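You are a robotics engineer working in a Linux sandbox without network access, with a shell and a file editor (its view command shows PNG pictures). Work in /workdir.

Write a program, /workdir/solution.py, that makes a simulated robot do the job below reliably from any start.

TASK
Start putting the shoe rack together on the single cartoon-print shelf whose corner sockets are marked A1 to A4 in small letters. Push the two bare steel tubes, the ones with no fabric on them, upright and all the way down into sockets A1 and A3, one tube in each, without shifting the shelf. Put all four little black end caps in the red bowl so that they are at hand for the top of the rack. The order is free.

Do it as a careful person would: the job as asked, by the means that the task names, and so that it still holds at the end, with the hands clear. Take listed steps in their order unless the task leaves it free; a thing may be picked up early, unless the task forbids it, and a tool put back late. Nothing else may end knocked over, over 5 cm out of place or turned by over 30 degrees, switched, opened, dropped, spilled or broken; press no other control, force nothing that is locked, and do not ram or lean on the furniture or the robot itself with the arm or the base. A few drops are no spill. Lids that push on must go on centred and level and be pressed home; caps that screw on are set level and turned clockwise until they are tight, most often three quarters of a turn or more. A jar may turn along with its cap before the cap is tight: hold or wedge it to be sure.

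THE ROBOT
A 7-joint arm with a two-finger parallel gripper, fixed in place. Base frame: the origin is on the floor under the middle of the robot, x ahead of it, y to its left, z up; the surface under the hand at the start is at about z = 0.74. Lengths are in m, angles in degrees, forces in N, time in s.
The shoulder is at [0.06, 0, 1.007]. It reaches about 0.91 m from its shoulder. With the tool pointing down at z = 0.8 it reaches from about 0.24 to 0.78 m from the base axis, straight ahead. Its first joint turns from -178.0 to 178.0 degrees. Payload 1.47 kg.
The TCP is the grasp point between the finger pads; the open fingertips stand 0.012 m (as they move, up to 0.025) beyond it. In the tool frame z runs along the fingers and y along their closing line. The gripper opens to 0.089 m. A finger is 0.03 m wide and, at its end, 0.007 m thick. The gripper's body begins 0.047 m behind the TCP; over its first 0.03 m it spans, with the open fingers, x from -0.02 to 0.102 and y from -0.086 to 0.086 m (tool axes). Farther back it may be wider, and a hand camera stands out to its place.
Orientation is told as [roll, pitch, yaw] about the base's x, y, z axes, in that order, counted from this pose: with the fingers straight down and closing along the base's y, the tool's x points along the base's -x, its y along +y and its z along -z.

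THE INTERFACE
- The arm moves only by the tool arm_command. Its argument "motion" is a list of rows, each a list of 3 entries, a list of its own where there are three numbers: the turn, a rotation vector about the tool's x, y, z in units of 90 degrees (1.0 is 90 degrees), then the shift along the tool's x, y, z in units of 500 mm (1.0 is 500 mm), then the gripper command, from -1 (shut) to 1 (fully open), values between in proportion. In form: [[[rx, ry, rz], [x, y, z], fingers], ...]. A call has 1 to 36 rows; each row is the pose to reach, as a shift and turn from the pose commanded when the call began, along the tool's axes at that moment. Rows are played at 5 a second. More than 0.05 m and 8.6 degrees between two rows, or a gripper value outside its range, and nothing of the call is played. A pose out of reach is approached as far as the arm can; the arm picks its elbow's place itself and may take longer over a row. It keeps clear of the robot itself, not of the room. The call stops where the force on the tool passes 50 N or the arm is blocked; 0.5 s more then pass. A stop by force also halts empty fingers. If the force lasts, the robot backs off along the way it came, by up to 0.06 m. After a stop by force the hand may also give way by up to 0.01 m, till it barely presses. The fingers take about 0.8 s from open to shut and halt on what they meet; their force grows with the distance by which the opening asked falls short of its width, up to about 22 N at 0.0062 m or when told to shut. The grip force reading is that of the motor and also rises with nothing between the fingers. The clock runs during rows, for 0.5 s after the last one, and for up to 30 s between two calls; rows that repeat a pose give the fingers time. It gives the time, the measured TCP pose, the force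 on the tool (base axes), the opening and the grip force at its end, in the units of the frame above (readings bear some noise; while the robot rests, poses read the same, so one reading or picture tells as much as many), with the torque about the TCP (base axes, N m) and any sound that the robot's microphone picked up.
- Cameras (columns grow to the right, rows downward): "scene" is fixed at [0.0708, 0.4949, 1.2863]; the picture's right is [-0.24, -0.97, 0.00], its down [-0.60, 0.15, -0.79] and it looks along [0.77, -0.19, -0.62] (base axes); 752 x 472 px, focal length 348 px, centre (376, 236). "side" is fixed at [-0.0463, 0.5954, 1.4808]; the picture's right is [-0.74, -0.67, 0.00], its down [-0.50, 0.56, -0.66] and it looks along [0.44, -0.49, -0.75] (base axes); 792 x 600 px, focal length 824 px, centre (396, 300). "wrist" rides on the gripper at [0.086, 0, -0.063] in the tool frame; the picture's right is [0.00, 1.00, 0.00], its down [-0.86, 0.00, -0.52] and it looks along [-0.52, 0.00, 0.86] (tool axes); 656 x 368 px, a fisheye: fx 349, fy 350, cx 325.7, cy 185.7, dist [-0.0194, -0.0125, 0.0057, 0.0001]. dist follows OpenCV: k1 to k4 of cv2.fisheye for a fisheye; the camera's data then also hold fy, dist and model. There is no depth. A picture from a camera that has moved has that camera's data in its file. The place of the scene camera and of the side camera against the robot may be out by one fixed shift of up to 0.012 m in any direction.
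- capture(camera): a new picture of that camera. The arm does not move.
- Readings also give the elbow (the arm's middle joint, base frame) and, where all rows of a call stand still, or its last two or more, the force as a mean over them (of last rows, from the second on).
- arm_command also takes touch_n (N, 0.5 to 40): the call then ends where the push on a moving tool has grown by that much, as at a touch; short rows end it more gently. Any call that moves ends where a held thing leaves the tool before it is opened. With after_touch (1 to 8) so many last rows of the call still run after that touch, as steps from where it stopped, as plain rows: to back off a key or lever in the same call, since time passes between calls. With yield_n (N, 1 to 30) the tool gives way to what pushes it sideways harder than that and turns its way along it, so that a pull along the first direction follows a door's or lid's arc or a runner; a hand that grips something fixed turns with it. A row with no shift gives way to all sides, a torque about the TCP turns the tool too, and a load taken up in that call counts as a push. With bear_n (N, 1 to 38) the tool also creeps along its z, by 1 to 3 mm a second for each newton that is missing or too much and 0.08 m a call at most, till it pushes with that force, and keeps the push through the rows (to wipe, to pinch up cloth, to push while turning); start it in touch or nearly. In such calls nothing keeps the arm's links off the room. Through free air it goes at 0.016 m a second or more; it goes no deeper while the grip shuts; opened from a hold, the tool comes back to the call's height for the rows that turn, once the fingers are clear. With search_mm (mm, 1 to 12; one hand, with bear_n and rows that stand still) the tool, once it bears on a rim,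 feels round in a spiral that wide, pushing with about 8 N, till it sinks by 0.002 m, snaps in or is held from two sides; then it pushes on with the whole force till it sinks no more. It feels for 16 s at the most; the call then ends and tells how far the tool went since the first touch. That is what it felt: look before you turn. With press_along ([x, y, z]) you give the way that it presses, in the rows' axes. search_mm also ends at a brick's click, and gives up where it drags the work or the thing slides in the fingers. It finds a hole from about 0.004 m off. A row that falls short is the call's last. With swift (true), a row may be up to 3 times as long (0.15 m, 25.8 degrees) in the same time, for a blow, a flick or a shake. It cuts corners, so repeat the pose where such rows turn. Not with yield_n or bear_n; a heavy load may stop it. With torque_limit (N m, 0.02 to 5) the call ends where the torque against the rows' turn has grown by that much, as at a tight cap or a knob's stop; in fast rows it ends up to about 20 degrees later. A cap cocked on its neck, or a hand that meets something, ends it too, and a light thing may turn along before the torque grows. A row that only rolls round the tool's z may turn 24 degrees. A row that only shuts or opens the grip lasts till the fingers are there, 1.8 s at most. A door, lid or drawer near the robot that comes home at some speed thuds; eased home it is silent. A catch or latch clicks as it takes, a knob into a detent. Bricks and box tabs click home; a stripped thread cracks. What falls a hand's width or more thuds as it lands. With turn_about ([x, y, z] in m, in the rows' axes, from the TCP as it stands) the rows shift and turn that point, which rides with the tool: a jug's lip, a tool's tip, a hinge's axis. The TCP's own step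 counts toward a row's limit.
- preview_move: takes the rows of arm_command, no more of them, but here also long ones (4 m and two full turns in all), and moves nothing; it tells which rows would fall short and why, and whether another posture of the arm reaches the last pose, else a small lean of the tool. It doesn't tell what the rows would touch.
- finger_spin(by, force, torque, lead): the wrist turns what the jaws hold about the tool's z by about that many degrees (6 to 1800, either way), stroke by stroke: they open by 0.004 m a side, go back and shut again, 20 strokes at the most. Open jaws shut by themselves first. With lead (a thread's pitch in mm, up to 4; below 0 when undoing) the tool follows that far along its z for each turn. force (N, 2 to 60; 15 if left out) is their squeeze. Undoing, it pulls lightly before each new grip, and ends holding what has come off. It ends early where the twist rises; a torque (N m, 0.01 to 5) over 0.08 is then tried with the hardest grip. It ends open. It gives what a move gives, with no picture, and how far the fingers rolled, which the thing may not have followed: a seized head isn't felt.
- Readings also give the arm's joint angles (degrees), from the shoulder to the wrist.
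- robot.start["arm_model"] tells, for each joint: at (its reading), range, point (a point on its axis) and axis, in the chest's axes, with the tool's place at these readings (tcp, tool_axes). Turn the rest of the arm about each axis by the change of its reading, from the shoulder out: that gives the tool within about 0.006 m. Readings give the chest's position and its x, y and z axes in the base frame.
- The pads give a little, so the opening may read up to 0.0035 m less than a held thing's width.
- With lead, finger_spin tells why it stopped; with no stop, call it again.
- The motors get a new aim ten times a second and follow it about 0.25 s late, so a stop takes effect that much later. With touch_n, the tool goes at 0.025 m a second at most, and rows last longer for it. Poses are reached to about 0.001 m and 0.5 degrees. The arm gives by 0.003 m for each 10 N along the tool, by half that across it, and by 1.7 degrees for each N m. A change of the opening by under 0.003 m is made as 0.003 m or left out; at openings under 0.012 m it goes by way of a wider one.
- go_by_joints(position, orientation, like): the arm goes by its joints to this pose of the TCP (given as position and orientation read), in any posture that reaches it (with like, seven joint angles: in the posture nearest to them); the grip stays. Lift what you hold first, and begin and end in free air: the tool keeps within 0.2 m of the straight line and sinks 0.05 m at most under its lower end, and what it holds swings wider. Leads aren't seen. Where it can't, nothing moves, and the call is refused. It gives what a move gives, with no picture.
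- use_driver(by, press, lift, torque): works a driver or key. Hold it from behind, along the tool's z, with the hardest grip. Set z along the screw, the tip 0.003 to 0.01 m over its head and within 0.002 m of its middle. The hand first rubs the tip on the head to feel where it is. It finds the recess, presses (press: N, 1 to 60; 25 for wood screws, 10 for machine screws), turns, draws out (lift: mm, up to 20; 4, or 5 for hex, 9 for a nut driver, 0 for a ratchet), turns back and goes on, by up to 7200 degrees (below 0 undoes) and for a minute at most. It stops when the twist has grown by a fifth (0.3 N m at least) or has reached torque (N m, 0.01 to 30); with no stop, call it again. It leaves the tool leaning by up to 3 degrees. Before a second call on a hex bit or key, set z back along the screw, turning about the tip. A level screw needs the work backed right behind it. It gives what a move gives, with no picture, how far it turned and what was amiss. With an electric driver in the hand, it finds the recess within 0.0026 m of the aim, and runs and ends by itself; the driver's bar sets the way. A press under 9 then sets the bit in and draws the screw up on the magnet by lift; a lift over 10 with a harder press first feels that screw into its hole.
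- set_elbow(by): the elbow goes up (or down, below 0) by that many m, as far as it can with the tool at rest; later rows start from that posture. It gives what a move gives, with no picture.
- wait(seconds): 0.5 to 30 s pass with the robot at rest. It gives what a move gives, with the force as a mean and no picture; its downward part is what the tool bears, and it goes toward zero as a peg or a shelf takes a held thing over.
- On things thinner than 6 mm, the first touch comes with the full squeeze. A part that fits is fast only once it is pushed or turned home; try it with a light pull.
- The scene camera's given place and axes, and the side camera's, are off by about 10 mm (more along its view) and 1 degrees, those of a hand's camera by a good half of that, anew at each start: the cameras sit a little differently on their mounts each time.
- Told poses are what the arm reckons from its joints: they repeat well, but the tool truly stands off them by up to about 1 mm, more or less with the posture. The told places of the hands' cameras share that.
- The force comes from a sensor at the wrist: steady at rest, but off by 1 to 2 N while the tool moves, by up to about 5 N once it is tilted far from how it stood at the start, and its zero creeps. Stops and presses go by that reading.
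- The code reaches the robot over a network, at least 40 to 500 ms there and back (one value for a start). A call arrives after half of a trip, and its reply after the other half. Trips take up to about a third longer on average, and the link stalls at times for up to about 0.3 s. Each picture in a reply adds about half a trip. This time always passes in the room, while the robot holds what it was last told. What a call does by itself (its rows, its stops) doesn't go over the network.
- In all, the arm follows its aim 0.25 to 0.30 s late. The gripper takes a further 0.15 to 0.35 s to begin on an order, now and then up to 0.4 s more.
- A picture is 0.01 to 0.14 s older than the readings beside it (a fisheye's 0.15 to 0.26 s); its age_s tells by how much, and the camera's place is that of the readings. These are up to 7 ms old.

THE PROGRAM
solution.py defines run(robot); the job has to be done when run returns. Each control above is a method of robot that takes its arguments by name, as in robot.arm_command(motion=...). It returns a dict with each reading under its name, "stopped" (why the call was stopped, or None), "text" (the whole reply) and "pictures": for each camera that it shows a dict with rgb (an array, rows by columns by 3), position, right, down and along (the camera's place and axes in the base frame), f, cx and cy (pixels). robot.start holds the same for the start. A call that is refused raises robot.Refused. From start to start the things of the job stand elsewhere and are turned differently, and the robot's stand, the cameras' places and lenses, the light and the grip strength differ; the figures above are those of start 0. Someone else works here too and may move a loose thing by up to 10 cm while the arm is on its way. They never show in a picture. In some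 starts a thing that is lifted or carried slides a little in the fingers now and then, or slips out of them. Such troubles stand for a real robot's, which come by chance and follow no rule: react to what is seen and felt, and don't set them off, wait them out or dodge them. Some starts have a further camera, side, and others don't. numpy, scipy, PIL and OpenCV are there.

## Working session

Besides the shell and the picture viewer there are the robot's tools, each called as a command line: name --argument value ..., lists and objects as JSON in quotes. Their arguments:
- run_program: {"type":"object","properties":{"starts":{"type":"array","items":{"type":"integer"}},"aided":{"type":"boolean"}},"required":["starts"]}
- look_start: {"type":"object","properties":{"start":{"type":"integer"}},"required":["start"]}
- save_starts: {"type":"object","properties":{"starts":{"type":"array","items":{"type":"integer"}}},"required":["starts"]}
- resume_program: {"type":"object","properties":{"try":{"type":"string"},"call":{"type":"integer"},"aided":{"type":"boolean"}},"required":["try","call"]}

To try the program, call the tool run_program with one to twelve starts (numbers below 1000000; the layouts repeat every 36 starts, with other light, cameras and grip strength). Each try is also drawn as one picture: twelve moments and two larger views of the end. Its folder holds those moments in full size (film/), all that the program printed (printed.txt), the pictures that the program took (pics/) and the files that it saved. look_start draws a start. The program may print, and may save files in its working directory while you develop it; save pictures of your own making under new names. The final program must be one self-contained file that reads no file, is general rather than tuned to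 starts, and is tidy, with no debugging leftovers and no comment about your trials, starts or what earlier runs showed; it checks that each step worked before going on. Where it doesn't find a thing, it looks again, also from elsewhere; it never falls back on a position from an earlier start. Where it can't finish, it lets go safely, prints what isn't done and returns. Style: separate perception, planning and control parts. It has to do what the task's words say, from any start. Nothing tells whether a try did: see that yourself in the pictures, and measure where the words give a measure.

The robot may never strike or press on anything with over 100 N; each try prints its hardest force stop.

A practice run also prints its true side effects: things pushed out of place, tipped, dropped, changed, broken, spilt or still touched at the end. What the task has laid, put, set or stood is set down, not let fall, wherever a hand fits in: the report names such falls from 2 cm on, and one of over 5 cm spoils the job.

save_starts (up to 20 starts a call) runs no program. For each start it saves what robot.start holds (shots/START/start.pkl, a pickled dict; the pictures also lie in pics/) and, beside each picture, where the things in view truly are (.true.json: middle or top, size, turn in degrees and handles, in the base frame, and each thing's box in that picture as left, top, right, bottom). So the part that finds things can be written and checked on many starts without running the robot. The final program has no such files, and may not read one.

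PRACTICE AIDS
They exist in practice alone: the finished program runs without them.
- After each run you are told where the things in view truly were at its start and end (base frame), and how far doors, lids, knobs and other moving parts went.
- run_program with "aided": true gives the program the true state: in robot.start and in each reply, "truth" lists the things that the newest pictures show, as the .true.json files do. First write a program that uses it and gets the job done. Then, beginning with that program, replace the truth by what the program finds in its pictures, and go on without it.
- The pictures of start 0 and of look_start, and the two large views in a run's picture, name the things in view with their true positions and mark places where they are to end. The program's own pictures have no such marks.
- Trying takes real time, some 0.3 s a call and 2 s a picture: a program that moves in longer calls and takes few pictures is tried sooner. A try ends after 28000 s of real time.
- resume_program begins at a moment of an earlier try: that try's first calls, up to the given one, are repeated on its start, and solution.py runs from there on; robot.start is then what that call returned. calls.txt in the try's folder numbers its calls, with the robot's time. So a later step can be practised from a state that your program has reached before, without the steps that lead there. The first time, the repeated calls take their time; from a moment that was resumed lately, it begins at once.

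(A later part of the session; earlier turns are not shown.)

```bash
cd /workdir; cat src/b3_close.py src/c_planning.py
```

```text
def locate_cap(view, cap):
    """The cap that shows at about the place of a given one, or None."""
    seen = [found for found in find_caps(Chart([view], cap.p, (0.06, 0.06), 0.001))
            if found.score > 0.35 and gap(found.p, cap.p) < 0.025]
    return min(seen, key=lambda found: gap(found.p, cap.p), default=None)


def locate_tube(view, tube, yaw):
    """The tube that shows at about the place of a given one, or None.

    Steel shows as a band of lengthwise streaks; the end is sought from which it runs along the yaw.
    """
    near = tube.p - heading(yaw) * TUBE_LENGTH / 2
    chart = Chart([view], near, (0.14, 0.045), 0.0007, yaw)
    length, width, box = 0.11, 2 * TUBE_RADIUS, chart.box

    def judge(streaks, seen):
        long, short = (np.abs(box(streaks, side, 0.0)) for side in (0.04, 0.008))
        edges = [box(long, length, 0.003, length / 2, k * TUBE_RADIUS) for k in (-1, 1)]
        inside, beyond = (box(short, 0.016, width, k * 0.008) for k in (1, -1))
        end = np.minimum((inside - beyond) / (box(short, 0.03, width, 0.02) + 0.1), 1.0)
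        band = (box(long, length, width, length / 2) + np.min(edges, 0)) / 2
        return band * (0.3 + end) * ramp(box(seen, 0.03, width), 0.8, 1.0)

    light = cv2.GaussianBlur(np.log(chart.draw(View.brightness) + 0.1), (0, 0), 0.5)
    seen = cv2.erode(chart.seen, np.ones((7, 7)))
    bend = cv2.Sobel(light, -1, 0, 2) * seen
    score, yaws = chart.best_turn([bend / (np.abs(bend) + 0.06), seen], np.arange(-10, 10.1, 0.5), judge)
    for best, end, cell in chart.peaks(score * (np.linalg.norm(chart.places - near, axis=2) < 0.025), 0.19, 0.05):
        return Tube(end + heading(yaws[cell]) * (TUBE_LENGTH / 2 + 0.001), yaws[cell], best)
    return None


def locate_bowl(view, near):
    """The middle of the bowl's rim if it shows within a hand's breadth or so of a place, or None."""
    found = find_bowl(Chart([view], near, (0.2, 0.2), 0.0015))
    return found[0][1] if found and found[0][0] > 0.25 else None


def caps_in_bowl(view, bowl):
    """The places of the black spots on the bowl's floor."""
    level = bowl - (BOWL_HEIGHT - BOWL_FLOOR - CAP_HEIGHT / 2) * UP
    chart = Chart([view], level, (0.055, 0.055), 0.0007)
    red, green = (chart.draw(lambda view: view.colours()[..., k]) for k in (0, 1))
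    dark = chart.seen * ramp(green / (red + 0.01), 0.4, 0.58) * (1 - ramp(green, 0.5, 0.7))
    score = chart.ring(dark, 0.0, 0.0045) + 0.3 * chart.ring(dark, 0.0045, 0.009)
    score *= np.linalg.norm(chart.places - level, axis=2) < BOWL_FLOOR_RADIUS + 0.002
    places = []
    while score.max() > 0.9:
        places.append(chart.places[np.unravel_index(score.argmax(), score.shape)])
        score *= np.linalg.norm(chart.places - places[-1], axis=2) > 0.013
    return places


def locate_socket(view, near, reach):
    """The best thin bright ring with a darker inside within reach of a place, as (score, middle)."""
    chart = Chart([view], near, (reach + 0.01, reach + 0.01), 0.0003)
    light = np.log(chart.draw(View.brightness) + 0.1)
    inside, rim, outside = (chart.around(light, BORE_RADIUS + d, 32) for d in (-0.0008, 0.0008, 0.0025))
    votes = 0.65 * np.tanh((rim - inside) / 0.15) + 0.35 * np.tanh((rim - outside) / 0.15)
    score = (votes * chart.around(chart.seen, BORE_RADIUS, 32)).mean(0)
    score *= np.linalg.norm(chart.places - near, axis=2) < reach
    cell = np.unravel_index(score.argmax(), score.shape)
    return float(score[cell]), chart.places[cell]


def lettering(text, step, blur):
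    """A picture of a mark at its true size, dark on light."""
    paper = np.full((round(0.009 / step), round(0.014 / step)), 255, np.uint8)
    for letter in text:
        points = np.reshape(STROKES[letter], (-1, 2)) * [0.001, -0.001] / step + np.array(paper.shape[::-1]) / 2
        cv2.polylines(paper, [np.round(16 * points).astype(np.int32)], False, 0, round(0.001 / step), cv2.LINE_AA, 4)
    return cv2.GaussianBlur(paper / np.float32(255), (0, 0), blur / step)


def read_mark(view, socket):
    """The mark on the side bar next to a socket, either way up, or "" if none is legible."""
    step = 0.00025
    middle = socket.p + MARK_OFFSET * heading(socket.inward)
    patch = Chart([view], middle, (0.011, 0.008), step, socket.inward).draw(View.brightness)
    blur = 0.9 * np.linalg.norm(middle - view.eye) / view.lens[0, 0]
    scores = {mark: max(cv2.matchTemplate(side, lettering(mark, step, blur), cv2.TM_CCOEFF_NORMED).max()
                        for side in (patch, patch[::-1, ::-1])) for mark in ("A1", "A2", "A3", "A4")}
    note(scores)
    mark = max(scores, key=scores.get)
    return mark if scores[mark] > 0.8 else ""


def sight_tip(views, tip):
    """The ray (origin and direction, tool frame) to the middle of a held tube's end, and its score.

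    The end's outline stands still in the views while all that lies behind it moves.
    """
    view = views[-1]
    direction, side = unit(tip - TUBE_GRIP), np.array([0.0, 1.0, 0.0])
    front = np.cross(side, direction)
    angles = np.radians(np.linspace(-70, 70, 21))[:, None]
    arc = tip + TUBE_RADIUS * (np.cos(angles) * front + np.sin(angles) * side)
    flanks = [tip + k * TUBE_RADIUS * side - np.linspace(0.001, 0.02, 20)[:, None] * direction for k in (-1, 1)]
    shifts = np.dstack(np.meshgrid(np.arange(-12, 12.1, 0.5), np.arange(-40, 40.1, 0.25))).reshape(-1, 2)
    evidence = np.zeros((len(views), len(shifts)))
    for row, other in zip(evidence, views):
        colours = np.log(other.colours(0.7) + 0.15)
        for line, weight in zip([arc, *flanks], (0.6, 0.2, 0.2)):
            pixels = view.project(view.from_tool(line))
            normals = unit(np.gradient(pixels, axis=0))[:, ::-1] * [1, -1]
            near, far = (cv2.remap(colours, (shifts[:, None] + pixels + k * normals).astype(np.float32), None,
                                   cv2.INTER_LINEAR) for k in (-1, 1))
            change = np.linalg.norm(near - far, axis=2)
            row += weight * (change / (change + 0.15)).mean(1)
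    score = (evidence.mean(0) + evidence.min(0)) / 2
    pixel = view.project(view.from_tool(tip)) + shifts[score.argmax()]
    return view.to_tool(view.eye), view.rays(pixel) @ view.hand_R, float(score.max())


def point_at_level(origin, ray, view, z):
    """The point of a ray of the tool frame that was at the level z when a view was taken."""
    return origin + ray * (z - view.from_tool(origin)[2]) / (view.hand_R @ ray)[2]

# ------------------------------------------------------------------------------------------------
# Planning
# ------------------------------------------------------------------------------------------------

class Kinematics:
    """The arm's joints, solved for many poses at once."""

    REST = np.radians([0.0, 15.0, 0.0, 110.0, 0.0, 60.0, 0.0])
    PULL = np.array([0.0, 0.0, 1.0, 0.0, 0.35, 0.0, 0.0])

    def __init__(self, start):
        model = start["arm_model"]
        origin, chest = np.array(start["chest position"]), np.array(start["chest axes"])
        self.zero = np.radians(model["at"])
        self.low, self.high = np.radians(model["range"]).T
        self.points = origin + np.array(model["point"]) @ chest
        self.axes = unit(np.array(model["axis"]) @ chest)
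        self.tcp = origin + np.array(model["tcp"]) @ chest
        self.tool = (np.array(model["tool_axes"]) @ chest).T
        self.shoulder = self.points[1]

    def azimuth(self, p):
        return bearing(p - self.shoulder)

    def place(self, azimuth, radius, z):
        return at_height(self.shoulder + radius * heading(azimuth), z)

    def forward(self, q):
        n = len(q)
        R, t = np.tile(np.eye(3), (n, 1, 1)), np.zeros((n, 3))
        points, axes = np.empty((n, 7, 3)), np.empty((n, 7, 3))
        for j in range(7):
            points[:, j], axes[:, j] = R @ self.points[j] + t, R @ self.axes[j]
            R = R @ Rotation.from_rotvec(np.outer(q[:, j] - self.zero[j], self.axes[j])).as_matrix()
            t = points[:, j] - R @ self.points[j]
        return R @ self.tcp + t, R @ self.tool, points, axes

    def seed(self, poses):
        """Plain elbow-up postures to start the search from."""
        q = np.tile(self.REST, (len(poses), 1))
        for row, pose in zip(q, poses):
            azimuth = self.azimuth(pose.p)
            row[0], row[6] = np.radians([azimuth, wrap(azimuth - pose.yaw - 180.0)])
        return q

    def solve(self, goal_p, goal_R, q):
        """Joint angles (radians) for the goals, searched from q, and which goals are reached."""
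        for step in range(60):
            p, R, points, axes = self.forward(q)
            turn = Rotation.from_matrix(goal_R @ R.transpose(0, 2, 1)).as_rotvec()
            error = np.hstack([goal_p - p, 0.25 * turn])
            J = np.concatenate([np.cross(axes, p[:, None] - points), 0.25 * axes], 2)
            inverse = J @ np.linalg.inv(J.transpose(0, 2, 1) @ J + 1e-4 * np.eye(6))
            pull = self.PULL * (self.REST - q)
            pull[:, 6] = 6.0 * (np.clip(q[:, 6], -2.7, 2.7) - q[:, 6])
            pull *= 0.25 if step < 50 else 0.0
            rest = error - np.einsum("nji,nj->ni", J, pull)
            dq = pull + np.einsum("nij,nj->ni", inverse, rest)
            q = q + dq * np.minimum(1.0, 0.25 / (np.abs(dq).max(1, keepdims=True) + 1e-9))
        inside = np.all((q > self.low + 0.03) & (q < self.high - 0.03), 1)
        return q, inside & (np.linalg.norm(error, axis=1) < 0.001)

    def postures(self, poses):
        return self.solve(np.array([s.p for s in poses]), np.array([s.R for s in poses]), self.seed(poses))

    @staticmethod
    def strain(q):
        """How near the postures come to a joint's stop, full stretch or a straight wrist."""
        d = np.degrees(q)
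        over = [np.abs(d[:, 6]) - 150, 45 - d[:, 3], d[:, 3] - 155, 25 - d[:, 5],
                d[:, 5] - 135, np.abs(d[:, 4]) - 80, np.abs(d[:, 2]) - 45]
        return np.sum(np.maximum(0.0, np.array(over) / 15.0) ** 2, 0)


def hand_balls(opening, held=None):
    """Balls (x, y, z, radius) that cover the hand and what it holds, in the tool frame."""
    balls = [(0.085, 0, -0.07, 0.026), (0.06, 0, -0.1, 0.018), (-0.045, 0, -0.12, 0.026),
             (0, 0, -0.19, 0.045), (0, 0, -0.25, 0.055)]
    for side in (-1, 1):
        y = side * opening / 2
        balls += [(x, y + side * 0.0035, z, 0.0045)
                  for x in (-0.012, -0.004, 0.004, 0.012) for z in (0.022, 0.014, 0.007)]
        balls += [(x, y + side * 0.007, z, 0.009) for x in (-0.008, 0.008) for z in (0, -0.012, -0.024)]
        balls += [(0, y + side * 0.014, -0.04, 0.018), (0, y + side * 0.035, -0.065, 0.018),
                  (0, side * 0.025, -0.115, 0.042), (0, side * 0.02, -0.15, 0.042)]
    balls = np.array(balls, float)
    return balls if held is None else np.vstack([balls, held])


def tube_balls(tip):
    points = tip - np.outer(np.linspace(0.004, TUBE_LENGTH - 0.004, 15), unit(tip - TUBE_GRIP))
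    return np.column_stack([points, np.full(len(points), 0.007)])


CAP_BALL = np.array([[0.0, 0.0, FINGER_REACH, 0.011]])


def shelf_corners(middle, inward):
    """Where a shelf's sockets are, the near ones first."""
    return [Socket(middle + (side * SHELF_LENGTH * heading(inward + 90) - SHELF_WIDTH * heading(inward + turn)) / 2,
                   inward + turn) for turn in (0, 180) for side in (-1, 1)]


def kit_blocks(world):
    """The shelf, and the ground to either side of it where the other parts of the kit lie.

    Till the shelf is known, these may lie anywhere.
    """
    if world.shelf is None:
        return [Block(np.zeros(3), world.table, world.table + CLUTTER_HEIGHT, 2.0)]
    (middle, yaw), z = world.shelf, world.table
    inward, along = heading(yaw), heading(yaw + 90)
    blocks = [Block(middle, z, z + POST_HEIGHT, 0.0, (SHELF_WIDTH / 2 - 0.008, SHELF_LENGTH / 2), yaw)]
    for side in (-1, 1):
        bar = middle + side * along * SHELF_LENGTH / 2
        blocks += [Block(bar, z, z + POST_HEIGHT, POST_RADIUS, (SHELF_WIDTH / 2, 0), yaw),
                   Block(bar + side * along * 0.25 + inward * 0.206, z, z + CLUTTER_HEIGHT, 0.0, (0.3, 0.2), yaw)]
    return blocks


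def bowl_blocks(world):
    """The bowl as three steps that widen upward."""
    if world.bowl is None:
        return []
    levels = np.linspace(world.table, world.table + BOWL_HEIGHT, 4)
    return [Block(world.bowl, *step) for step in zip(levels, levels[1:], np.linspace(0.054, BOWL_RADIUS + 0.002, 3))]


def tube_block(tube):
    z = tube.p[2]
    return Block(tube.p, z - TUBE_RADIUS, z + TUBE_RADIUS, TUBE_RADIUS, (TUBE_LENGTH / 2 - 0.003, 0), tube.yaw)


def blocks_of(world, but=None):
    """All that stands on the table, but for the one thing that the hand is to work on."""
    z = world.table
    blocks = [Block(c.p, z, z + CAP_HEIGHT, CAP_RADIUS) for c in world.caps if c is not but]
    blocks += [tube_block(t) for t in world.tubes if t is not but]
    if world.bowl is not but:
        blocks += bowl_blocks(world)
    blocks += [Block(s.p, z, s.p[2] - BORE_DEPTH + TUBE_LENGTH, 0.012)
               for s in world.sockets.values() if s.filled]
    return blocks + kit_blocks(world)


class Planner:
    """Chooses grasps, looks and ways that the arm can reach and that keep clear of things."""

    def __init__(self, kinematics, world):
        self.kin, self.world = kinematics, world

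    def clearance(self, q, balls, but=None, floor=None):
        """The room round hand and wrist in each posture.

        At work the fingers may be at the table. On its way the hand keeps above a floor,
        the height of the loose things, for these may have been moved.
        """
        p, R, points, axes = self.kin.forward(q)
        hand = p[:, None] + np.einsum("nij,kj->nki", R, balls[:, :3])
        forearm = np.stack([points[:, 5] - d * axes[:, 4] for d in (0.0, 0.08, 0.16)], 1)
        centres = np.concatenate([hand, forearm], 1)
        radii = np.concatenate([balls[:, 3], np.full(3, 0.06)])
        room = centres[..., 2] - self.world.table
        room = np.where(radii < 0.015, np.inf, room) if floor is None else room - floor
        for block in blocks_of(self.world, but):
            room = np.minimum(room, block.distance(centres))
        return (room - radii).min(1)

    def rank(self, options, costs, balls, but=None, wanted=0.015, least=-0.002, now=None):
        """Orders options (equally long lists of poses) by clearance, strain and their own costs."""
        q, reached = self.kin.postures([s for option in options for s in option])
        shape = (len(options), -1)
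        room = self.clearance(q, balls, but).reshape(shape).min(1)
        strain = np.where(reached, self.kin.strain(q), np.inf).reshape(shape).max(1)
        total = np.array(costs) + strain + 12.0 * np.maximum(0.0, 1.0 - room / wanted) ** 2
        if now is not None:
            total += 0.15 * np.abs(q[:, 6].reshape(shape)[:, 0] - now[6])
        return [(options[k], total[k]) for k in np.argsort(total)
                if np.isfinite(total[k]) and room[k] > least]

    def fits(self, pose, balls):
        return bool(self.rank([[pose]], [0.0], balls, least=0.005))

    def looks(self, place, height, now, yaw=None):
        """Poses from which the camera sees a place from about straight above, the best first."""
        options, costs = [], []
        for lean in (0, 15):
            for turn in range(0, 360, 20):
                eye = place + height * (UP + np.tan(np.radians(lean)) * unit(at_height(self.kin.shoulder - place, 0)))
                options.append([Pose.placing(CAMERA, eye, turn, LOOK_PITCH)])
                costs.append(lean / 10 + (0 if yaw is None else abs(wrap(turn - yaw)) / 60))
        return [option[0] for option, _ in self.rank(options, costs, hand_balls(FULL_OPENING),
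                                                     wanted=0.04, least=0.02, now=now)]

    def peeks(self, place, side, now):
        """Poses from which the camera sees a place slantwise from one side, the best first."""
        options, costs = [], []
        for height in (0.18, 0.24, 0.3):
            eye = place + height * (UP + 0.7 * heading(side))
            for turn, pitch in ((180, 0.0), (90, LOOK_PITCH), (-90, LOOK_PITCH)):
                options.append([Pose.placing(CAMERA, eye, side + turn, pitch)])
                costs.append(10 * height)
        return [option[0] for option, _ in self.rank(options, costs, hand_balls(FULL_OPENING),
                                                     wanted=0.04, least=0.02, now=now)]

    def bowl_yaw(self, now):
        """The hand's yaw for work in the bowl; quarter turns keep the caps in a square."""
        low = self.world.bowl - (BOWL_HEIGHT - BOWL_FLOOR - CAP_HANG) * UP
        yaws = np.arange(0, 360, 15)
        options = [[Pose(low, yaw), Pose(low + 0.06 * UP, yaw)] for yaw in yaws]
        ranked = self.rank(options, 2.0 * (yaws % 90 > 0), hand_balls(0.03), self.world.bowl,
                           wanted=0.04, least=0.005, now=now)
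        if not ranked:
            raise Trouble("there is no room for the hand at the bowl")
        return ranked[0][0][0].yaw

    def bowl_spots(self, taken, yaw, width):
        """Places on the bowl's floor with room for the fingers, the outer and roomier ones first."""
        half = np.array([FINGER_HALF_WIDTH, width / 2 + 0.011])
        axes = np.array([heading(yaw), heading(yaw + 90)])
        steps = np.arange(-0.024, 0.025, 0.002)
        spots = np.array([(x, y) for x in steps for y in steps])
        room = BOWL_FLOOR_RADIUS + 0.006 - np.linalg.norm(np.abs(spots) + half, axis=1)
        for place in taken:
            apart = np.abs(spots - axes @ (place - self.world.bowl)) - half
            room = np.minimum(room, np.linalg.norm(np.maximum(apart, 0), axis=1)
                              + np.minimum(apart.max(1), 0) - STEM_RADIUS)
        merit = np.minimum(room, 0.004) + 0.1 * np.abs(spots).min(1)
        chosen = []
        for spot in spots[np.argsort(-merit)]:
            if all(np.linalg.norm(spot - other) > 0.015 for other in chosen):
                chosen.append(spot)
        return [self.world.bowl + spot @ axes for spot in chosen]

    def bowl_slide(self, lack):
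        """The short, clear shift of the bowl that does most to lessen lack(its middle), a length."""
        bowl = self.world.bowl
        ways = np.array([length * heading(angle) for length in np.arange(0.0, 0.061, 0.005)
                         for angle in range(0, 360, 10)])
        costs = np.array([max(lack(bowl + way), 0.0) + 0.1 * np.linalg.norm(way) for way in ways])
        for block in blocks_of(self.world, bowl):
            room = block.distance(at_height(bowl, block.bottom) + ways)
            costs[room < min(room[0], BOWL_RADIUS + 0.004)] = np.inf
        if costs.min() > costs[0] - 0.003:
            raise Trouble("there is no room to slide the bowl")
        return ways[costs.argmin()]

    def cap_grasp(self, cap, now):
        """The grasp of a cap and the opening to come down with."""
        tips = self.world.table + CAP_HANG - FINGER_REACH
        for opening in (0.034, 0.026, 0.021):
            options, costs = [], []
            for pitch in (0, 20, -20, 35):
                edge = np.array([-0.6 * FINGER_HALF_WIDTH * np.sign(pitch), 0.0, FINGER_REACH])
                lift = 0.4 * FINGER_HALF_WIDTH * abs(np.sin(np.radians(pitch)))
                for yaw in range(0, 360, 10):
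                    grasp = Pose.placing(edge, at_height(cap.p, tips + lift), yaw, pitch)
                    options.append([grasp, grasp.raised(0.02), grasp.raised(0.06)])
                    eye = grasp.raised(0.025).p + grasp.R @ CAMERA
                    hidden = bowl_blocks(self.world)[-1].sight_gap(cap.p, eye) < CAP_RADIUS
                    costs.append(abs(pitch) / 10 + 20 * hidden)
            ranked = self.rank(options, costs, hand_balls(opening), cap, wanted=0.01, now=now)
            if ranked and (ranked[0][1] < 8 or opening < 0.025):
                return ranked[0][0][0], opening
        raise Trouble("there is no room for the fingers at the cap")

    def tube_grasps(self, tube):
        """Leaning grasps of a tube as (cost, pose, opening), the best first."""
        corner = np.array([-FINGER_HALF_WIDTH, 0.0, FINGER_REACH])
        found = []
        for opening, narrow in ((0.032, 0.0), (0.024, 1.0), (0.018, 3.0)):
            options, costs = [], []
            for yaw in (tube.yaw, tube.yaw + 180):
                for ahead in (0.09, 0.08, 0.1, 0.07, 0.11, 0.12):
                    place = tube.p + heading(yaw) * (ahead - TUBE_LENGTH / 2) - 0.0043 * UP
                    grasp = Pose.placing(corner, place, yaw, TUBE_PITCH)
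                    options.append([grasp, grasp.raised(0.02), grasp.raised(0.07)])
                    costs.append(narrow + abs(ahead - 0.09) * 50)
            found += [(cost, option[0], opening) for option, cost
                      in self.rank(options, costs, hand_balls(opening), tube, wanted=0.008)]
        return sorted(found, key=lambda f: f[0])

    def gauge_poses(self, socket, tip, yaw):
        """Poses that show a held tube's end against the print, and last one with it over the side bar."""
        pitch = upright_pitch(tip)
        ray = tool_axes([0.0, pitch, yaw]) @ (tip - CAMERA)
        inside = at_height(self.world.shelf[0] - socket.p, 0.0)
        places = [socket.p + share * inside + 0.02 * ray / ray[2] for share in (0.44, 0.37, 0.3)]
        places.append(socket.p + 0.035 * heading(socket.inward) + 0.015 * UP)
        return [Pose.placing(tip, place, yaw, pitch) for place in places]

    def stand_yaw(self, socket, tip, now):
        """The hand's yaw for standing a held tube in a socket."""
        options, costs = [], []
        for yaw in range(0, 360, 10):
            home = Pose.placing(tip, socket.p - BORE_DEPTH * UP, yaw, upright_pitch(tip))
            options.append([home, home.raised(0.05), home.shifted(-0.07 * home.R[:, 2]),
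                            *self.gauge_poses(socket, tip, yaw)[::3]])
            costs.append((abs(wrap(yaw - socket.inward)) / 60) ** 2)
        ranked = self.rank(options, costs, hand_balls(0.034), wanted=0.025, least=0.005, now=now)
        if not ranked:
            raise Trouble("there is no room for the hand at the socket")
        return ranked[0][0][0].yaw

    def press_pose(self, top):
        """The pose, as upright as the arm's reach allows, with the shut fingertips flat on a tube's top."""
        options, costs = [], []
        for pitch in (0, -10, -20, -30):
            face = np.array([0.0, 0.0, FINGER_REACH + TUBE_RADIUS * abs(np.sin(np.radians(pitch)))])
            for turn in (0, -20, 20, -40, 40):
                pose = Pose.placing(face, top, self.kin.azimuth(top) + turn, pitch)
                options.append([pose, pose.raised(0.04)])
                costs.append(abs(pitch) / 10 + abs(turn) / 40)
        q, reached = self.kin.postures([pose for option in options for pose in option])
        costs += np.where(reached, self.kin.strain(q), np.inf).reshape(-1, 2).max(1)
        if not np.isfinite(costs.min()):
            raise Trouble("the tube's top is out of reach")
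        return options[costs.argmin()][0]

    def hops(self, now, final, goal, z, radius):
        """Postures that lead from one to another, at least at height z and at most at a radius."""
        here = self.kin.forward(now[None])[0][0]
        ends = np.array([(self.kin.azimuth(p), min(gap(p, self.kin.shoulder), radius), max(p[2], z))
                         for p in (here, goal)])
        count = int(np.ceil(max(gap(here, goal) / 0.2, np.abs(final - now)[:6].max() / 0.7,
                                abs(final[6] - now[6]) / 1.6, 1e-3)))
        shares = np.linspace(0.0, 1.0, count + 1)[:, None]
        seeds = now + shares * (final - now)
        places = np.array([self.kin.place(*c) for c in ends[0] + shares * (ends[1] - ends[0])])
        q, reached = self.kin.solve(places, self.kin.forward(seeds)[1], seeds)
        used = np.ones(count + 1, bool)
        used[0], used[-1] = (np.linalg.norm(a - b) > 0.01 for a, b in ((places[0], here), (places[-1], goal)))
        return np.vstack([q[used], final]) if reached[used].all() else None

    def routes(self, now, goal, balls, floor):
        """Yields clear ways to a pose as lists of postures, low and direct ones first."""
        (final,), (reached,) = self.kin.postures([goal])
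        if not reached:
            return
        needed = min(0.02, self.clearance(np.array([now, final]), balls, floor=floor).min() - 0.003)
        for rise in (0.0, 0.08, 0.11, 0.14, 0.18, 0.22, 0.27, 0.33):
            for radius in (np.inf, 0.55, 0.45):
                hops = self.hops(now, final, goal.p, self.world.table + rise, radius)
                if hops is None:
                    continue
                path = np.vstack([np.linspace(a, b, 16) for a, b in zip([now, *hops], hops)])
                if self.clearance(path, balls, floor=floor).min() >= needed:
                    yield hops


def upright_pitch(tip):
    """The hand's pitch at which a held tube with this tip (tool frame) points straight down."""
    direction = tip - TUBE_GRIP
    return -float(np.degrees(np.arctan2(direction[0], direction[2])))
```

```bash
cd /workdir; cat src/d_control.py
```

```text
# ------------------------------------------------------------------------------------------------
# Control
# ------------------------------------------------------------------------------------------------

class Arm:
    """Turns poses into the robot's rows and keeps the latest readings."""

    MAX_ROWS = 36

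    def __init__(self, robot):
        self.robot = robot
        self.reading = robot.start
        self.aim_p, self.aim_R = self.p, self.R
        self.opening = self.width

    @property
    def p(self):
        return np.array(self.reading["position"])

    @property
    def R(self):
        return tool_axes(self.reading["orientation"])

    @property
    def pose(self):
        _, pitch, yaw = self.reading["orientation"]
        return Pose(self.p, yaw, pitch)

    @property
    def width(self):
        return self.reading["gripper_width"]

    @property
    def force(self):
        return np.array(self.reading["contact_force"])

    @property
    def angles(self):
        return np.radians(self.reading["joint angles"])

    def rows(self, frames):
        fingers = float(np.clip(2 * self.opening / FULL_OPENING - 1, -1, 1))
        return [[(Rotation.from_matrix(self.aim_R.T @ R).as_rotvec(degrees=True) / 90).tolist(),
                 (self.aim_R.T @ (p - self.aim_p) / 0.5).tolist(), fingers] for p, R in frames]

    def play(self, frames, **options):
        """Goes through (position, axes) frames; gives the reason of a stop, or None."""
        for k in range(0, len(frames), self.MAX_ROWS):
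            part = frames[k:k + self.MAX_ROWS]
            self.reading = self.robot.arm_command(motion=self.rows(part), **options)
            if self.reading["stopped"]:
                self.aim_p, self.aim_R = self.p, self.R
                return self.reading["stopped"]
            self.aim_p, self.aim_R = part[-1]
        return None

    def line(self, p, R, step):
        turn = Rotation.from_matrix(R @ self.aim_R.T).as_rotvec()
        n = int(max(1, np.ceil(np.linalg.norm(p - self.aim_p) / step),
                    np.ceil(np.degrees(np.linalg.norm(turn)) / 5)))
        return [(self.aim_p + (p - self.aim_p) * s, Rotation.from_rotvec(turn * s).as_matrix() @ self.aim_R)
                for s in np.arange(1, n + 1) / n]

    def move(self, pose, step=0.02, **options):
        return self.play(self.line(pose.p, pose.R, step), **options)

    def shift(self, by, step=0.02, **options):
        return self.play(self.line(self.aim_p + by, self.aim_R, step), **options)

    def miss(self, pose):
        """How far the hand is from a pose: the distance and the angle."""
        return (float(np.linalg.norm(self.p - pose.p)),
                float(np.degrees(Rotation.from_matrix(self.R @ pose.R.T).magnitude())))

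    def resync(self):
        """Takes the measured pose for the commanded one; only with nothing touched."""
        self.aim_p, self.aim_R = self.p, self.R

    def hop(self, p, R, angles):
        """Goes to a pose by the joints, into the posture nearest to the given one."""
        orientation = Rotation.from_matrix(R @ TOOL_DOWN).as_euler("xyz", degrees=True)
        try:
            self.reading = self.robot.go_by_joints(position=p.tolist(), orientation=orientation.tolist(),
                                                   like=np.degrees(angles).tolist())
        except self.robot.Refused:
            return self.play(self.line(p, R, 0.02))
        self.aim_p, self.aim_R = (self.p, self.R) if self.reading["stopped"] else (p, R)
        return self.reading["stopped"]

    def settle(self, point, place, within=0.0004, tries=6):
        """Nudges the hand till a point of the tool frame stands level over a place."""
        for _ in range(tries):
            error = at_height(place - (self.p + self.R @ point), 0.0)
            if np.linalg.norm(error) < within:
                return
            self.shift(0.8 * error)

    def touch(self, by, force, step=0.002):
        """Feels along a shift; tells whether something was met."""
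        return self.shift(by, step, touch_n=force) is not None

    def grip(self, opening):
        self.opening = opening
        self.play([(self.aim_p, self.aim_R)] * (2 if opening == 0 else 4))

    def weigh(self):
        self.reading = self.robot.wait(seconds=0.5)
        return self.force

    def picture(self):
        """A picture of the hand's camera, taken once the arm has come to rest."""
        self.weigh()
        return self.robot.capture(camera="wrist")["pictures"]["wrist"]
```

```bash
cd /workdir; cat src/e_job.py
```

```text
# ------------------------------------------------------------------------------------------------
# The job
# ------------------------------------------------------------------------------------------------

class Job:
    """Looks, plans and moves step by step, and checks each step before the next."""

    MAX_TROUBLES = 20
    LIKELY_CAP, SURE_CAP, SURE_TUBE = 0.42, 0.9, 0.29  # scores of finds

    def __init__(self, robot):
        self.arm = Arm(robot)
        self.kin = Kinematics(robot.start)
        self.world = World()
        self.planner = Planner(self.kin, self.world)
        self.calibration = Calibration()
        self.overviews = []
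        self.surveys = 0
        self.caps_placed = 0
        self.sockets_known = False
        self.bowl_home = None  # where the bowl was first seen
        self.letdowns = []  # places where a thing was sought in vain
        self.source = None  # where the held thing was taken: (pose, balls that cover it)

    # Looking and getting about

    def look(self):
        picture = self.arm.picture()
        return View(picture, self.arm.p, self.arm.R, self.arm.width, self.calibration)

    def check(self, stopped):
        if stopped:
            raise Trouble(f"the move was stopped: {stopped}")
        if self.source and self.arm.width < 0.005:
            raise Trouble("the fingers are empty")

    def balls(self):
        return hand_balls(self.arm.width, self.source[1] if self.source else None)

    def travel(self, goal, floor=BOWL_HEIGHT - 0.01):
        hops = next(self.planner.routes(self.arm.angles, goal, self.balls(), floor), None)
        if hops is None:
            raise Trouble("there is no clear way")
        places, axes, _, _ = self.kin.forward(hops)
        places[-1], axes[-1] = goal.p, goal.R
        for hop in zip(places, axes, hops):
            self.check(self.arm.hop(*hop))
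        distance, angle = self.arm.miss(goal)
        if distance > 0.008 or angle > 3:
            raise Trouble("the hand fell short of its goal")

    def open_to(self, opening):
        if abs(self.arm.opening - opening) > 0.002:
            self.arm.grip(opening)

    def look_down_at(self, place, height, yaw=None):
        """A view of a place from above, or None if the camera can't get there."""
        for pose in self.planner.looks(place, height, self.arm.angles, yaw)[:1]:
            self.travel(pose)
            return self.look()
        return None

    def sweep(self):
        """Views from high up, fanning out each way till the table ends; each sweep differs a little."""
        self.open_to(FULL_OPENING)
        shift, radius, height = ((0, 0.52, 0.45), (12, 0.45, 0.4), (-6, 0.58, 0.4))[self.surveys % 3]
        self.surveys += 1
        first = len(self.overviews)
        for steps in (range(0, -5, -1), range(1, 5)):
            for step in steps:
                azimuth = shift + 24 * step
                eye = self.kin.place(azimuth, radius, self.world.table + height)
                self.travel(Pose.placing(CAMERA, eye, azimuth - 90, LOOK_PITCH))
                self.overviews.append(self.look())
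                if self.surveys == 1:
                    self.calibration.table_colour = table_colour(self.overviews)
                if abs(step) > 1 and self.overviews[-1].bareness().mean() < 0.2:
                    break
        self.calibration.offset = camera_offset(self.overviews)
        return self.overviews[first:]

    def peek_round_bowl(self):
        """Slanting views of the table under the bowl's rim."""
        views = []
        for side in 30 * self.surveys + np.arange(0, 360, 72):
            foot = at_height(self.world.bowl + 0.06 * heading(side), self.world.table)
            for pose in self.planner.peeks(foot, side, self.arm.angles)[:1]:
                self.travel(pose)
                views.append(self.look())
        return views

    def survey(self):
        """Finds the shelf, the bowl, and the caps and tubes that are still to be fetched."""
        world, views = self.world, self.sweep()
        ground = np.array([view.eye for view in views])
        low, high = ground.min(0)[:2] - 0.45, ground.max(0)[:2] + 0.45

        def chart(height, step, blocks=()):
            middle = at_height((low + high) / 2, world.table + height)
            return Chart(views, middle, (high - low) / 2, step, blocks=blocks)

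        def ground_chart():
            return chart(TUBE_RADIUS, 0.002, bowl_blocks(world) + kit_blocks(world))

        bowls = find_bowl(chart(BOWL_HEIGHT, 0.003))
        world.bowl = bowls[0][1] if bowls else None
        if self.bowl_home is None:
            self.bowl_home = world.bowl
        if not self.sockets_known:
            self.find_sockets(find_shelves(chart(POST_HEIGHT - 0.006, 0.005)))
        if world.bowl is not None:
            self.inspect_bowl()
        self.choose_caps(find_caps(ground_chart()))
        if world.bowl is not None and len(self.likely_caps()) + self.caps_placed < CAP_COUNT:
            views += self.peek_round_bowl()
            self.choose_caps(find_caps(ground_chart()))
        self.choose_tubes(find_tubes(ground_chart()))

    def likeliest(self, found):
        """The finds within reach, the likeliest first.

        Finds count less far from the shelf's front or behind it, and where a thing was sought in vain.
        """
        middle, inward = self.world.shelf
        front = middle - heading(inward) * SHELF_WIDTH / 2
        for thing in found:
            thing.score *= np.interp(gap(thing.p, front), (0.5, 0.7), (1.0, 0.5))
            thing.score *= np.interp((thing.p - front) @ heading(inward), (0.0, 0.05), (1.0, 0.5))
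            thing.score *= 0.7 ** sum(gap(thing.p, place) < 0.03 for place in self.letdowns)
        return sorted((thing for thing in found if 0.22 < gap(thing.p, self.kin.shoulder) < 0.8
                       and all(block.distance(thing.p) > 0.005 for block in kit_blocks(self.world))),
                      key=lambda thing: -thing.score)

    def choose_caps(self, found):
        """Keeps as many finds as caps are missing, and all sure ones."""
        self.world.caps = [cap for rank, cap in enumerate(self.likeliest(found))
                           if rank < CAP_COUNT - self.caps_placed or cap.score > self.SURE_CAP]

    def choose_tubes(self, found):
        """Looks at the likeliest finds from close above, and keeps the best as far as tubes are missing."""
        missing, tubes, found = len(WANTED_SOCKETS) - len(self.filled()), [], self.likeliest(found)
        for _ in range(6):
            if not found or sum(tube.score > self.SURE_TUBE for tube in tubes) == missing:
                break
            tube = found[0]
            across = min(tube.yaw + 90, tube.yaw - 90, key=lambda yaw: abs(wrap(yaw - self.arm.pose.yaw)))
            view = self.look_down_at(tube.p, 0.2, across)
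            ends = [locate_tube(view, tube, tube.yaw + turn) for turn in (0, 180)] if view else []
            if any(ends):
                tubes.append(max(filter(None, ends), key=lambda seen: seen.score))
            else:
                self.letdowns.append(tube.p)
            found = [other for other in found
                     if tube_block(tube).distance(other.p) > 0.01 or abs(wrap(2 * (other.yaw - tube.yaw))) > 40]
        self.world.tubes = sorted(tubes, key=lambda tube: -tube.score)[:missing]

    def likely_caps(self):
        return [cap for cap in self.world.caps if cap.score > self.LIKELY_CAP]

    def find_sockets(self, shelves):
        """Reads the marks at the corners of the likely shelves till both wanted sockets are known."""
        world = self.world
        filled = {mark: world.sockets[mark] for mark in self.filled()}
        for _, middle, yaw in shelves[:3]:
            inward = yaw + 90 * np.sign(heading(yaw + 90) @ (middle - self.kin.shoulder))
            world.shelf, world.sockets = None, dict(filled)
            corners = shelf_corners(at_height(middle, world.table + POST_HEIGHT), inward)
            for socket in filled.values():
                corners.sort(key=lambda corner: gap(corner.p, socket.p))
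                if gap(corners[0].p, socket.p) < SHELF_WIDTH / 2:
                    socket.p = corners.pop(0).p
            for corner in corners:
                mark, socket = self.read_corner(corner)
                if mark:
                    world.shelf = (middle, inward)
                if mark in WANTED_SOCKETS:
                    world.sockets.setdefault(mark, socket)
                if len(world.sockets) == len(WANTED_SOCKETS):
                    return self.fit_shelf()
        world.shelf, world.sockets = None, filled
        raise Trouble("the sockets were not found")

    def read_corner(self, socket):
        """The mark and true place of the socket at about a given place; it looks from several sides."""
        for height, turn in ((0.225, -60), (0.16, 60), (0.23, 60), (0.23, 180)):
            view = self.look_down_at(socket.p, height, socket.inward + turn)
            if view is None:
                continue
            score, place = locate_socket(view, socket.p, 0.05)
            if score < 0.3:
                break
            mark = read_mark(view, replace(socket, p=place))
            if mark:
                return mark, replace(socket, p=place)
        return "", socket

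    def fit_shelf(self):
        self.sockets_known = True
        a, b = self.world.sockets.values()
        if abs(gap(a.p, b.p) - SHELF_LENGTH) < 0.015:
            across = bearing(b.p - a.p) + 90
            a.inward = b.inward = across + 180 * (abs(wrap(across - a.inward)) > 90)
            self.world.shelf = ((a.p + b.p + SHELF_WIDTH * heading(a.inward)) / 2, a.inward)

    def inspect_bowl(self):
        """Finds the bowl anew from close above and counts the caps in it."""
        for _ in range(3):
            view = self.look_down_at(self.world.bowl, 0.2)
            bowl = view and locate_bowl(view, self.world.bowl)
            if bowl is None:
                break
            moved, self.world.bowl = gap(bowl, self.world.bowl), bowl
            if moved < 0.025:
                self.caps_placed = len(caps_in_bowl(view, bowl))
                return
        raise Trouble("the bowl is not where it was")

    def filled(self):
        return [mark for mark, socket in self.world.sockets.items() if socket.filled]

    # Taking hold and letting go

    def take(self, grasp, above_table, widths, balls, lift):
        """Feels for the table from just above a grasp, shuts the fingers and lifts."""
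        met = self.arm.touch(at_height((0, 0), grasp.p[2] - above_table - 0.006 - self.arm.aim_p[2]), 1.5)
        error = self.arm.p[2] + above_table - grasp.p[2]
        if not met or error > 0.005:
            raise Trouble("the fingers did not come down on the table")
        self.arm.move(grasp.raised(error), 0.004)
        self.arm.grip(0)
        if not widths[0] < self.arm.width < widths[1]:
            raise Trouble(f"the fingers shut to {self.arm.width:.4f} m")
        self.source = (grasp.raised(error), balls)
        self.check(self.arm.move(grasp.raised(lift), 0.01))

    def release(self):
        self.source = None
        self.arm.grip(max(self.arm.width, 2 * STEM_RADIUS) + 0.009)

    def let_go(self):
        """Puts a held thing back where it was taken, and lifts the hand clear."""
        if self.source and self.arm.width > 0.005:
            try:
                self.arm.shift(0.03 * UP, 0.01)
                self.travel(self.source[0].raised(0.065))
            except Trouble as trouble:
                print(f"Setting it down here, as {trouble}.")
            self.arm.touch(at_height((0, 0), self.world.table - self.arm.p[2]), 2.0, 0.003)
        self.release()
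        self.arm.shift(np.clip(self.world.table + 0.11 - self.arm.p[2], 0.0, 0.09) * UP, 0.01)

    # Caps

    def pick_cap(self, cap):
        for _ in range(3):
            grasp, opening = self.planner.cap_grasp(cap, self.arm.angles)
            self.open_to(opening)
            self.travel(grasp.raised(0.06))
            seen = locate_cap(self.look(), cap)
            if seen is None:
                raise Trouble("no cap shows at its place")
            shift, cap.p = seen.p - cap.p, seen.p
            if np.linalg.norm(shift) < 0.008:
                break
        grasp = grasp.shifted(shift)
        self.check(self.arm.move(grasp.raised(0.025), 0.01))
        seen = locate_cap(self.look(), cap)
        if seen is None or gap(seen.p, cap.p) > 0.006:
            raise Trouble("the cap has moved")
        grasp = grasp.shifted(seen.p - cap.p)
        self.check(self.arm.move(grasp.raised(0.016), 0.01))
        self.world.caps.remove(cap)
        self.take(grasp, CAP_HANG - FINGER_REACH, (0.007, 0.022), CAP_BALL, 2 * CAP_HEIGHT)

    def centre_over_bowl(self, height):
        """Brings the hand this high over the rim's middle, following the bowl if it has moved; gives the view."""
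        for _ in range(3):
            self.check(self.arm.move(Pose(self.world.bowl + height * UP, self.planner.bowl_yaw(self.arm.angles))))
            view = self.look()
            bowl = locate_bowl(view, self.world.bowl)
            if bowl is None:
                break
            moved, self.world.bowl = gap(bowl, self.world.bowl), bowl
            if moved < 0.012:
                return view
        raise Trouble("the bowl is not where it was")

    def carry_cap(self):
        """Carries the held cap low over the table, and from well before the bowl just above its rim."""
        world, arm = self.world, self.arm
        outward, yaw = unit(at_height(arm.p - world.bowl, 0)), self.planner.bowl_yaw(arm.angles)
        low = Pose(at_height(world.bowl + (BOWL_RADIUS + 0.13) * outward, arm.p[2]), yaw)
        over = Pose(world.bowl + (CAP_HANG + 0.016) * UP, yaw)
        beside = over.shifted((BOWL_RADIUS + 0.02) * outward)
        if (arm.p - low.p) @ outward > 0.03 and self.planner.fits(low, self.balls()):
            self.travel(low, CAP_HEIGHT)
        self.check(arm.shift(at_height((0, 0), over.p[2] - arm.aim_p[2]), 0.01))
        self.travel(beside if self.planner.fits(beside, self.balls()) else over)
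        self.check(arm.shift(-0.01 * UP))

    def place_cap(self):
        """Sets the held cap down on a free spot of the bowl's floor."""
        world, arm = self.world, self.arm
        floor = world.table + BOWL_FLOOR + CAP_HANG
        for _ in range(3):
            view = self.centre_over_bowl(CAP_HANG + 0.005)
            yaw = arm.pose.yaw
            for spot in self.planner.bowl_spots(caps_in_bowl(view, world.bowl), yaw, arm.width)[:4]:
                self.check(arm.move(Pose(at_height(spot, floor + 0.024), yaw), 0.008))
                met = arm.touch(-0.032 * UP, 1.5)
                self.check(None)
                if met and arm.p[2] < floor + 0.009:
                    break
            bowl = locate_bowl(self.look(), world.bowl)
            if met and arm.p[2] < floor + 0.016 and bowl is not None and gap(bowl, arm.p) < BOWL_FLOOR_RADIUS:
                self.release()
                self.check(arm.shift(0.065 * UP, 0.01))
                self.caps_placed += 1
                return
            self.check(arm.shift(at_height((0, 0), world.bowl[2] + CAP_HANG + 0.005 - arm.aim_p[2]), 0.01))
        raise Trouble("the cap could not be set down in the bowl")

    def slide_bowl(self, lack):
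        """Eases the bowl to where lack(its middle) is nil, with shut fingers on the inside of its wall."""
        world, arm = self.world, self.arm
        above, depth, wall = FINGER_REACH + 0.02, 0.02, 0.038
        self.open_to(0)
        self.travel(Pose(world.bowl + above * UP, self.planner.bowl_yaw(arm.angles)))
        self.centre_over_bowl(above)
        way, before = self.planner.bowl_slide(lack), world.bowl
        self.check(arm.move(Pose(before + (FINGER_REACH - depth) * UP, arm.pose.yaw), 0.008))
        arm.touch(way + wall * unit(way), 4.0, 0.004)
        self.check(arm.shift(-0.006 * unit(way) + (depth + 0.02) * UP, 0.008))
        world.bowl = before + way
        self.centre_over_bowl(above)
        if gap(world.bowl, before) < 0.004:
            raise Trouble("the bowl did not slide")

    def uncover(self, cap):
        self.slide_bowl(lambda bowl: CAP_ROOM + 0.01 - gap(bowl, cap.p))

    def bowl_astray(self):
        return self.world.bowl is not None and gap(self.world.bowl, self.bowl_home) > BOWL_LEEWAY

    def return_bowl(self):
        self.slide_bowl(lambda bowl: gap(bowl, self.bowl_home) - 0.75 * BOWL_LEEWAY)

    # Tubes

    def pick_tube(self, tube):
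        """Takes a tube with the hand leaning; gives the end that is to go down, in the tool frame."""
        for _ in range(3):
            grasps = self.planner.tube_grasps(tube)
            if not grasps:
                raise Trouble("there is no room for the fingers at the tube")
            _, grasp, opening = grasps[0]
            self.open_to(opening)
            self.travel(grasp.raised(0.07))
            seen = locate_tube(self.look(), tube, grasp.yaw)
            if seen is None:
                raise Trouble("no tube shows at its place")
            turn, shift = wrap(seen.yaw - grasp.yaw), seen.p - tube.p
            grasp = Pose(seen.p + Rotation.from_euler("z", turn, degrees=True).apply(grasp.p - tube.p),
                         seen.yaw, grasp.pitch)
            tube.p, tube.yaw = seen.p, seen.yaw
            if np.linalg.norm(shift) < 0.01 and abs(turn) < 4:
                break
        self.check(self.arm.move(grasp.raised(0.02), 0.01))
        seen = locate_tube(self.look(), tube, grasp.yaw)
        if seen is None or gap(seen.p, tube.p) > 0.01 or abs(wrap(seen.yaw - tube.yaw)) > 5:
            raise Trouble("the tube has moved")
        self.check(self.arm.move(grasp.raised(0.012), 0.01))
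        self.world.tubes.remove(tube)
        tip = grasp.R.T @ (tube.p - heading(grasp.yaw) * TUBE_LENGTH / 2 - grasp.p)
        self.take(grasp, 0.0007, (0.007, 0.013), tube_balls(tip), 0.065)
        return tip

    def gauge_tip(self, tip, socket, yaw):
        """Measures the held tube's end till it is found about where it was thought to be."""
        for _ in range(4):
            thought, tip = tip, self.measure_tip(tip, socket, yaw)
            if np.linalg.norm(tip - thought) < 0.008:
                return tip
        raise Trouble("the tube's end could not be made out")

    def measure_tip(self, tip, socket, yaw):
        """Finds the held tube's end in the tool frame: its direction by sight, its height by touch."""
        *sightings, over_bar = self.planner.gauge_poses(socket, tip, yaw)
        views = []
        for pose in sightings:
            self.check(self.arm.move(pose, 0.015))
            views.append(self.look())
        origin, ray, score = sight_tip(views, tip)
        if score < 0.35:
            raise Trouble("the tube's end does not show")
        sighted = origin + ray * np.linalg.norm(tip - origin)
        self.check(self.arm.move(over_bar.shifted(over_bar.R @ (tip - sighted)), 0.015))
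        met = self.arm.touch(-0.028 * UP, 1.0, 0.001)
        self.check(None)
        if not met:
            raise Trouble("the tube did not meet the side bar")
        tip = point_at_level(origin, ray, self.look(), socket.p[2])
        self.check(self.arm.shift(0.012 * UP, 0.006))
        return tip

    def sight_socket(self, socket, reach):
        score, place = locate_socket(self.look(), socket.p, reach)
        if score < 0.45:
            self.sockets_known = False
            raise Trouble("the socket is not where it was")
        socket.p = place

    def stand_tube(self, tip, socket):
        """Lines the held tube up over the socket, lowers it in and pushes it down."""
        arm = self.arm
        yaw = self.planner.stand_yaw(socket, tip, arm.angles)

        def over(height):
            return Pose.placing(tip, socket.p + height * UP, yaw, upright_pitch(tip))

        def depth():
            return socket.p[2] - (arm.p + arm.R @ tip)[2]

        self.travel(over(0.025))
        self.sight_socket(socket, 0.025)
        for nudge in (0.0, 0.0, 0.002, -0.002, 0.004, -0.004):
            tip = self.gauge_tip(tip, socket, yaw)
            self.check(arm.move(over(0.011), 0.01))
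            self.sight_socket(socket, 0.008)
            aim = socket.p + nudge * heading(yaw)
            self.check(arm.shift(aim + 0.003 * UP - arm.p - arm.R @ tip, 0.004))
            arm.settle(tip, aim)
            on_rim = arm.touch(-0.008 * UP, 2.0, 0.001) and depth() < 0.0035
            note("probe", on_rim, depth())
            self.check(None)
            if not on_rim:
                arm.touch(-(BORE_DEPTH - depth()) * UP, 12.0)
                note("push", depth(), arm.force[2])
                firm = arm.touch(-0.012 * UP, max(12.0 - arm.force[2], 2.0)) or arm.force[2] > 4.0
                note("push", depth(), arm.force[2])
                if firm and depth() > 0.01:
                    break
            self.check(arm.shift((depth() + 0.02) * UP, 0.005))
        else:
            raise Trouble("the tube did not go into the socket")
        socket.p = at_height(arm.p + arm.R @ TUBE_GRIP, socket.p[2])
        self.source, socket.filled = None, True
        arm.grip(0.032)
        self.check(arm.shift(-0.07 * arm.R[:, 2], 0.01))
        self.check(arm.shift(0.06 * UP))

    def press_home(self, socket):
        """Presses on a standing tube's top with shut fingers, and measures that it is all the way down."""
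        arm = self.arm
        home = self.planner.press_pose(socket.p + (TUBE_LENGTH - BORE_DEPTH) * UP)
        arm.grip(0)
        self.travel(home.raised(0.035))
        self.check(arm.move(home.raised(0.014), 0.01))
        for force in (18.0, 28.0, 36.0):
            socket.filled = arm.touch(-0.022 * UP, 2.0)
            note("top before", arm.p[2] - home.p[2], home.pitch)
            if socket.filled:
                arm.touch(-0.025 * UP, force, 0.001)
            proud = arm.p[2] - home.p[2]
            note("top after", proud)
            arm.shift(0.008 * UP, 0.004)
            if proud < 0.001:
                break
        socket.home = socket.filled and proud < 0.003
        self.check(arm.shift(0.03 * UP, 0.01))
        if not socket.home:
            raise Trouble("the tube stands too high" if socket.filled else "no tube stands in the socket")

    # The whole

    def fetch_cap(self, cap):
        if gap(cap.p, self.world.bowl) < CAP_ROOM:
            self.seek(self.uncover, cap)
        self.seek(self.pick_cap, cap)
        self.carry_cap()
        self.place_cap()

    def fetch_tube(self, free):
        """Takes the likeliest tube to the free socket that is farthest from the other tube."""
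        tube, *others = self.world.tubes
        socket = max(free, key=lambda s: min([gap(s.p, other.p) for other in others], default=0))
        self.stand_tube(self.seek(self.pick_tube, tube), socket)
        self.press_home(socket)

    def step(self):
        """Does the next thing that is to be done, the doubtful ones last; tells whether all is done."""
        world = self.world
        free = [socket for socket in world.sockets.values() if not socket.filled]
        loose = [socket for socket in world.sockets.values() if socket.filled and not socket.home]
        if self.likely_caps() and world.bowl is not None:
            self.fetch_cap(min(self.likely_caps(), key=lambda cap: gap(cap.p, world.bowl)))
        elif world.tubes and free:
            self.fetch_tube(free)
        elif self.bowl_astray():
            self.return_bowl()
        elif loose:
            self.press_home(loose[0])
        elif world.caps and world.bowl is not None:
            self.fetch_cap(world.caps[0])
        else:
            if world.bowl is not None:
                self.inspect_bowl()
            if self.undone():
                raise Trouble(" and ".join(self.undone()))
            return True
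        return False

    def seek(self, action, thing):
        """Does an action on a lying thing, and remembers the place if it fails before the thing is held."""
        try:
            return action(thing)
        except Trouble:
            if not self.source:
                self.letdowns.append(thing.p)
            raise

    def undone(self):
        left = [f"socket {mark} has no tube" for mark in WANTED_SOCKETS if mark not in self.filled()]
        left += [f"the tube in {mark} is not all the way down" for mark in self.filled()
                 if not self.world.sockets[mark].home]
        if self.caps_placed < CAP_COUNT:
            left.append(f"only {self.caps_placed} of {CAP_COUNT} caps are in the bowl")
        if self.bowl_astray():
            left.append("the bowl is out of place")
        return left

    def work(self):
        for _ in range(self.MAX_TROUBLES):
            try:
                self.survey()
                while not self.step():
                    pass
                print("Done: the tubes stand in A1 and A3 and the caps are in the bowl.")
                return
            except Trouble as trouble:
                print(f"Looking again, as {trouble}.")
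                self.let_go()
        print("Not done: " + " and ".join(self.undone()) + ".")


def run(robot):
    Job(robot).work()
```

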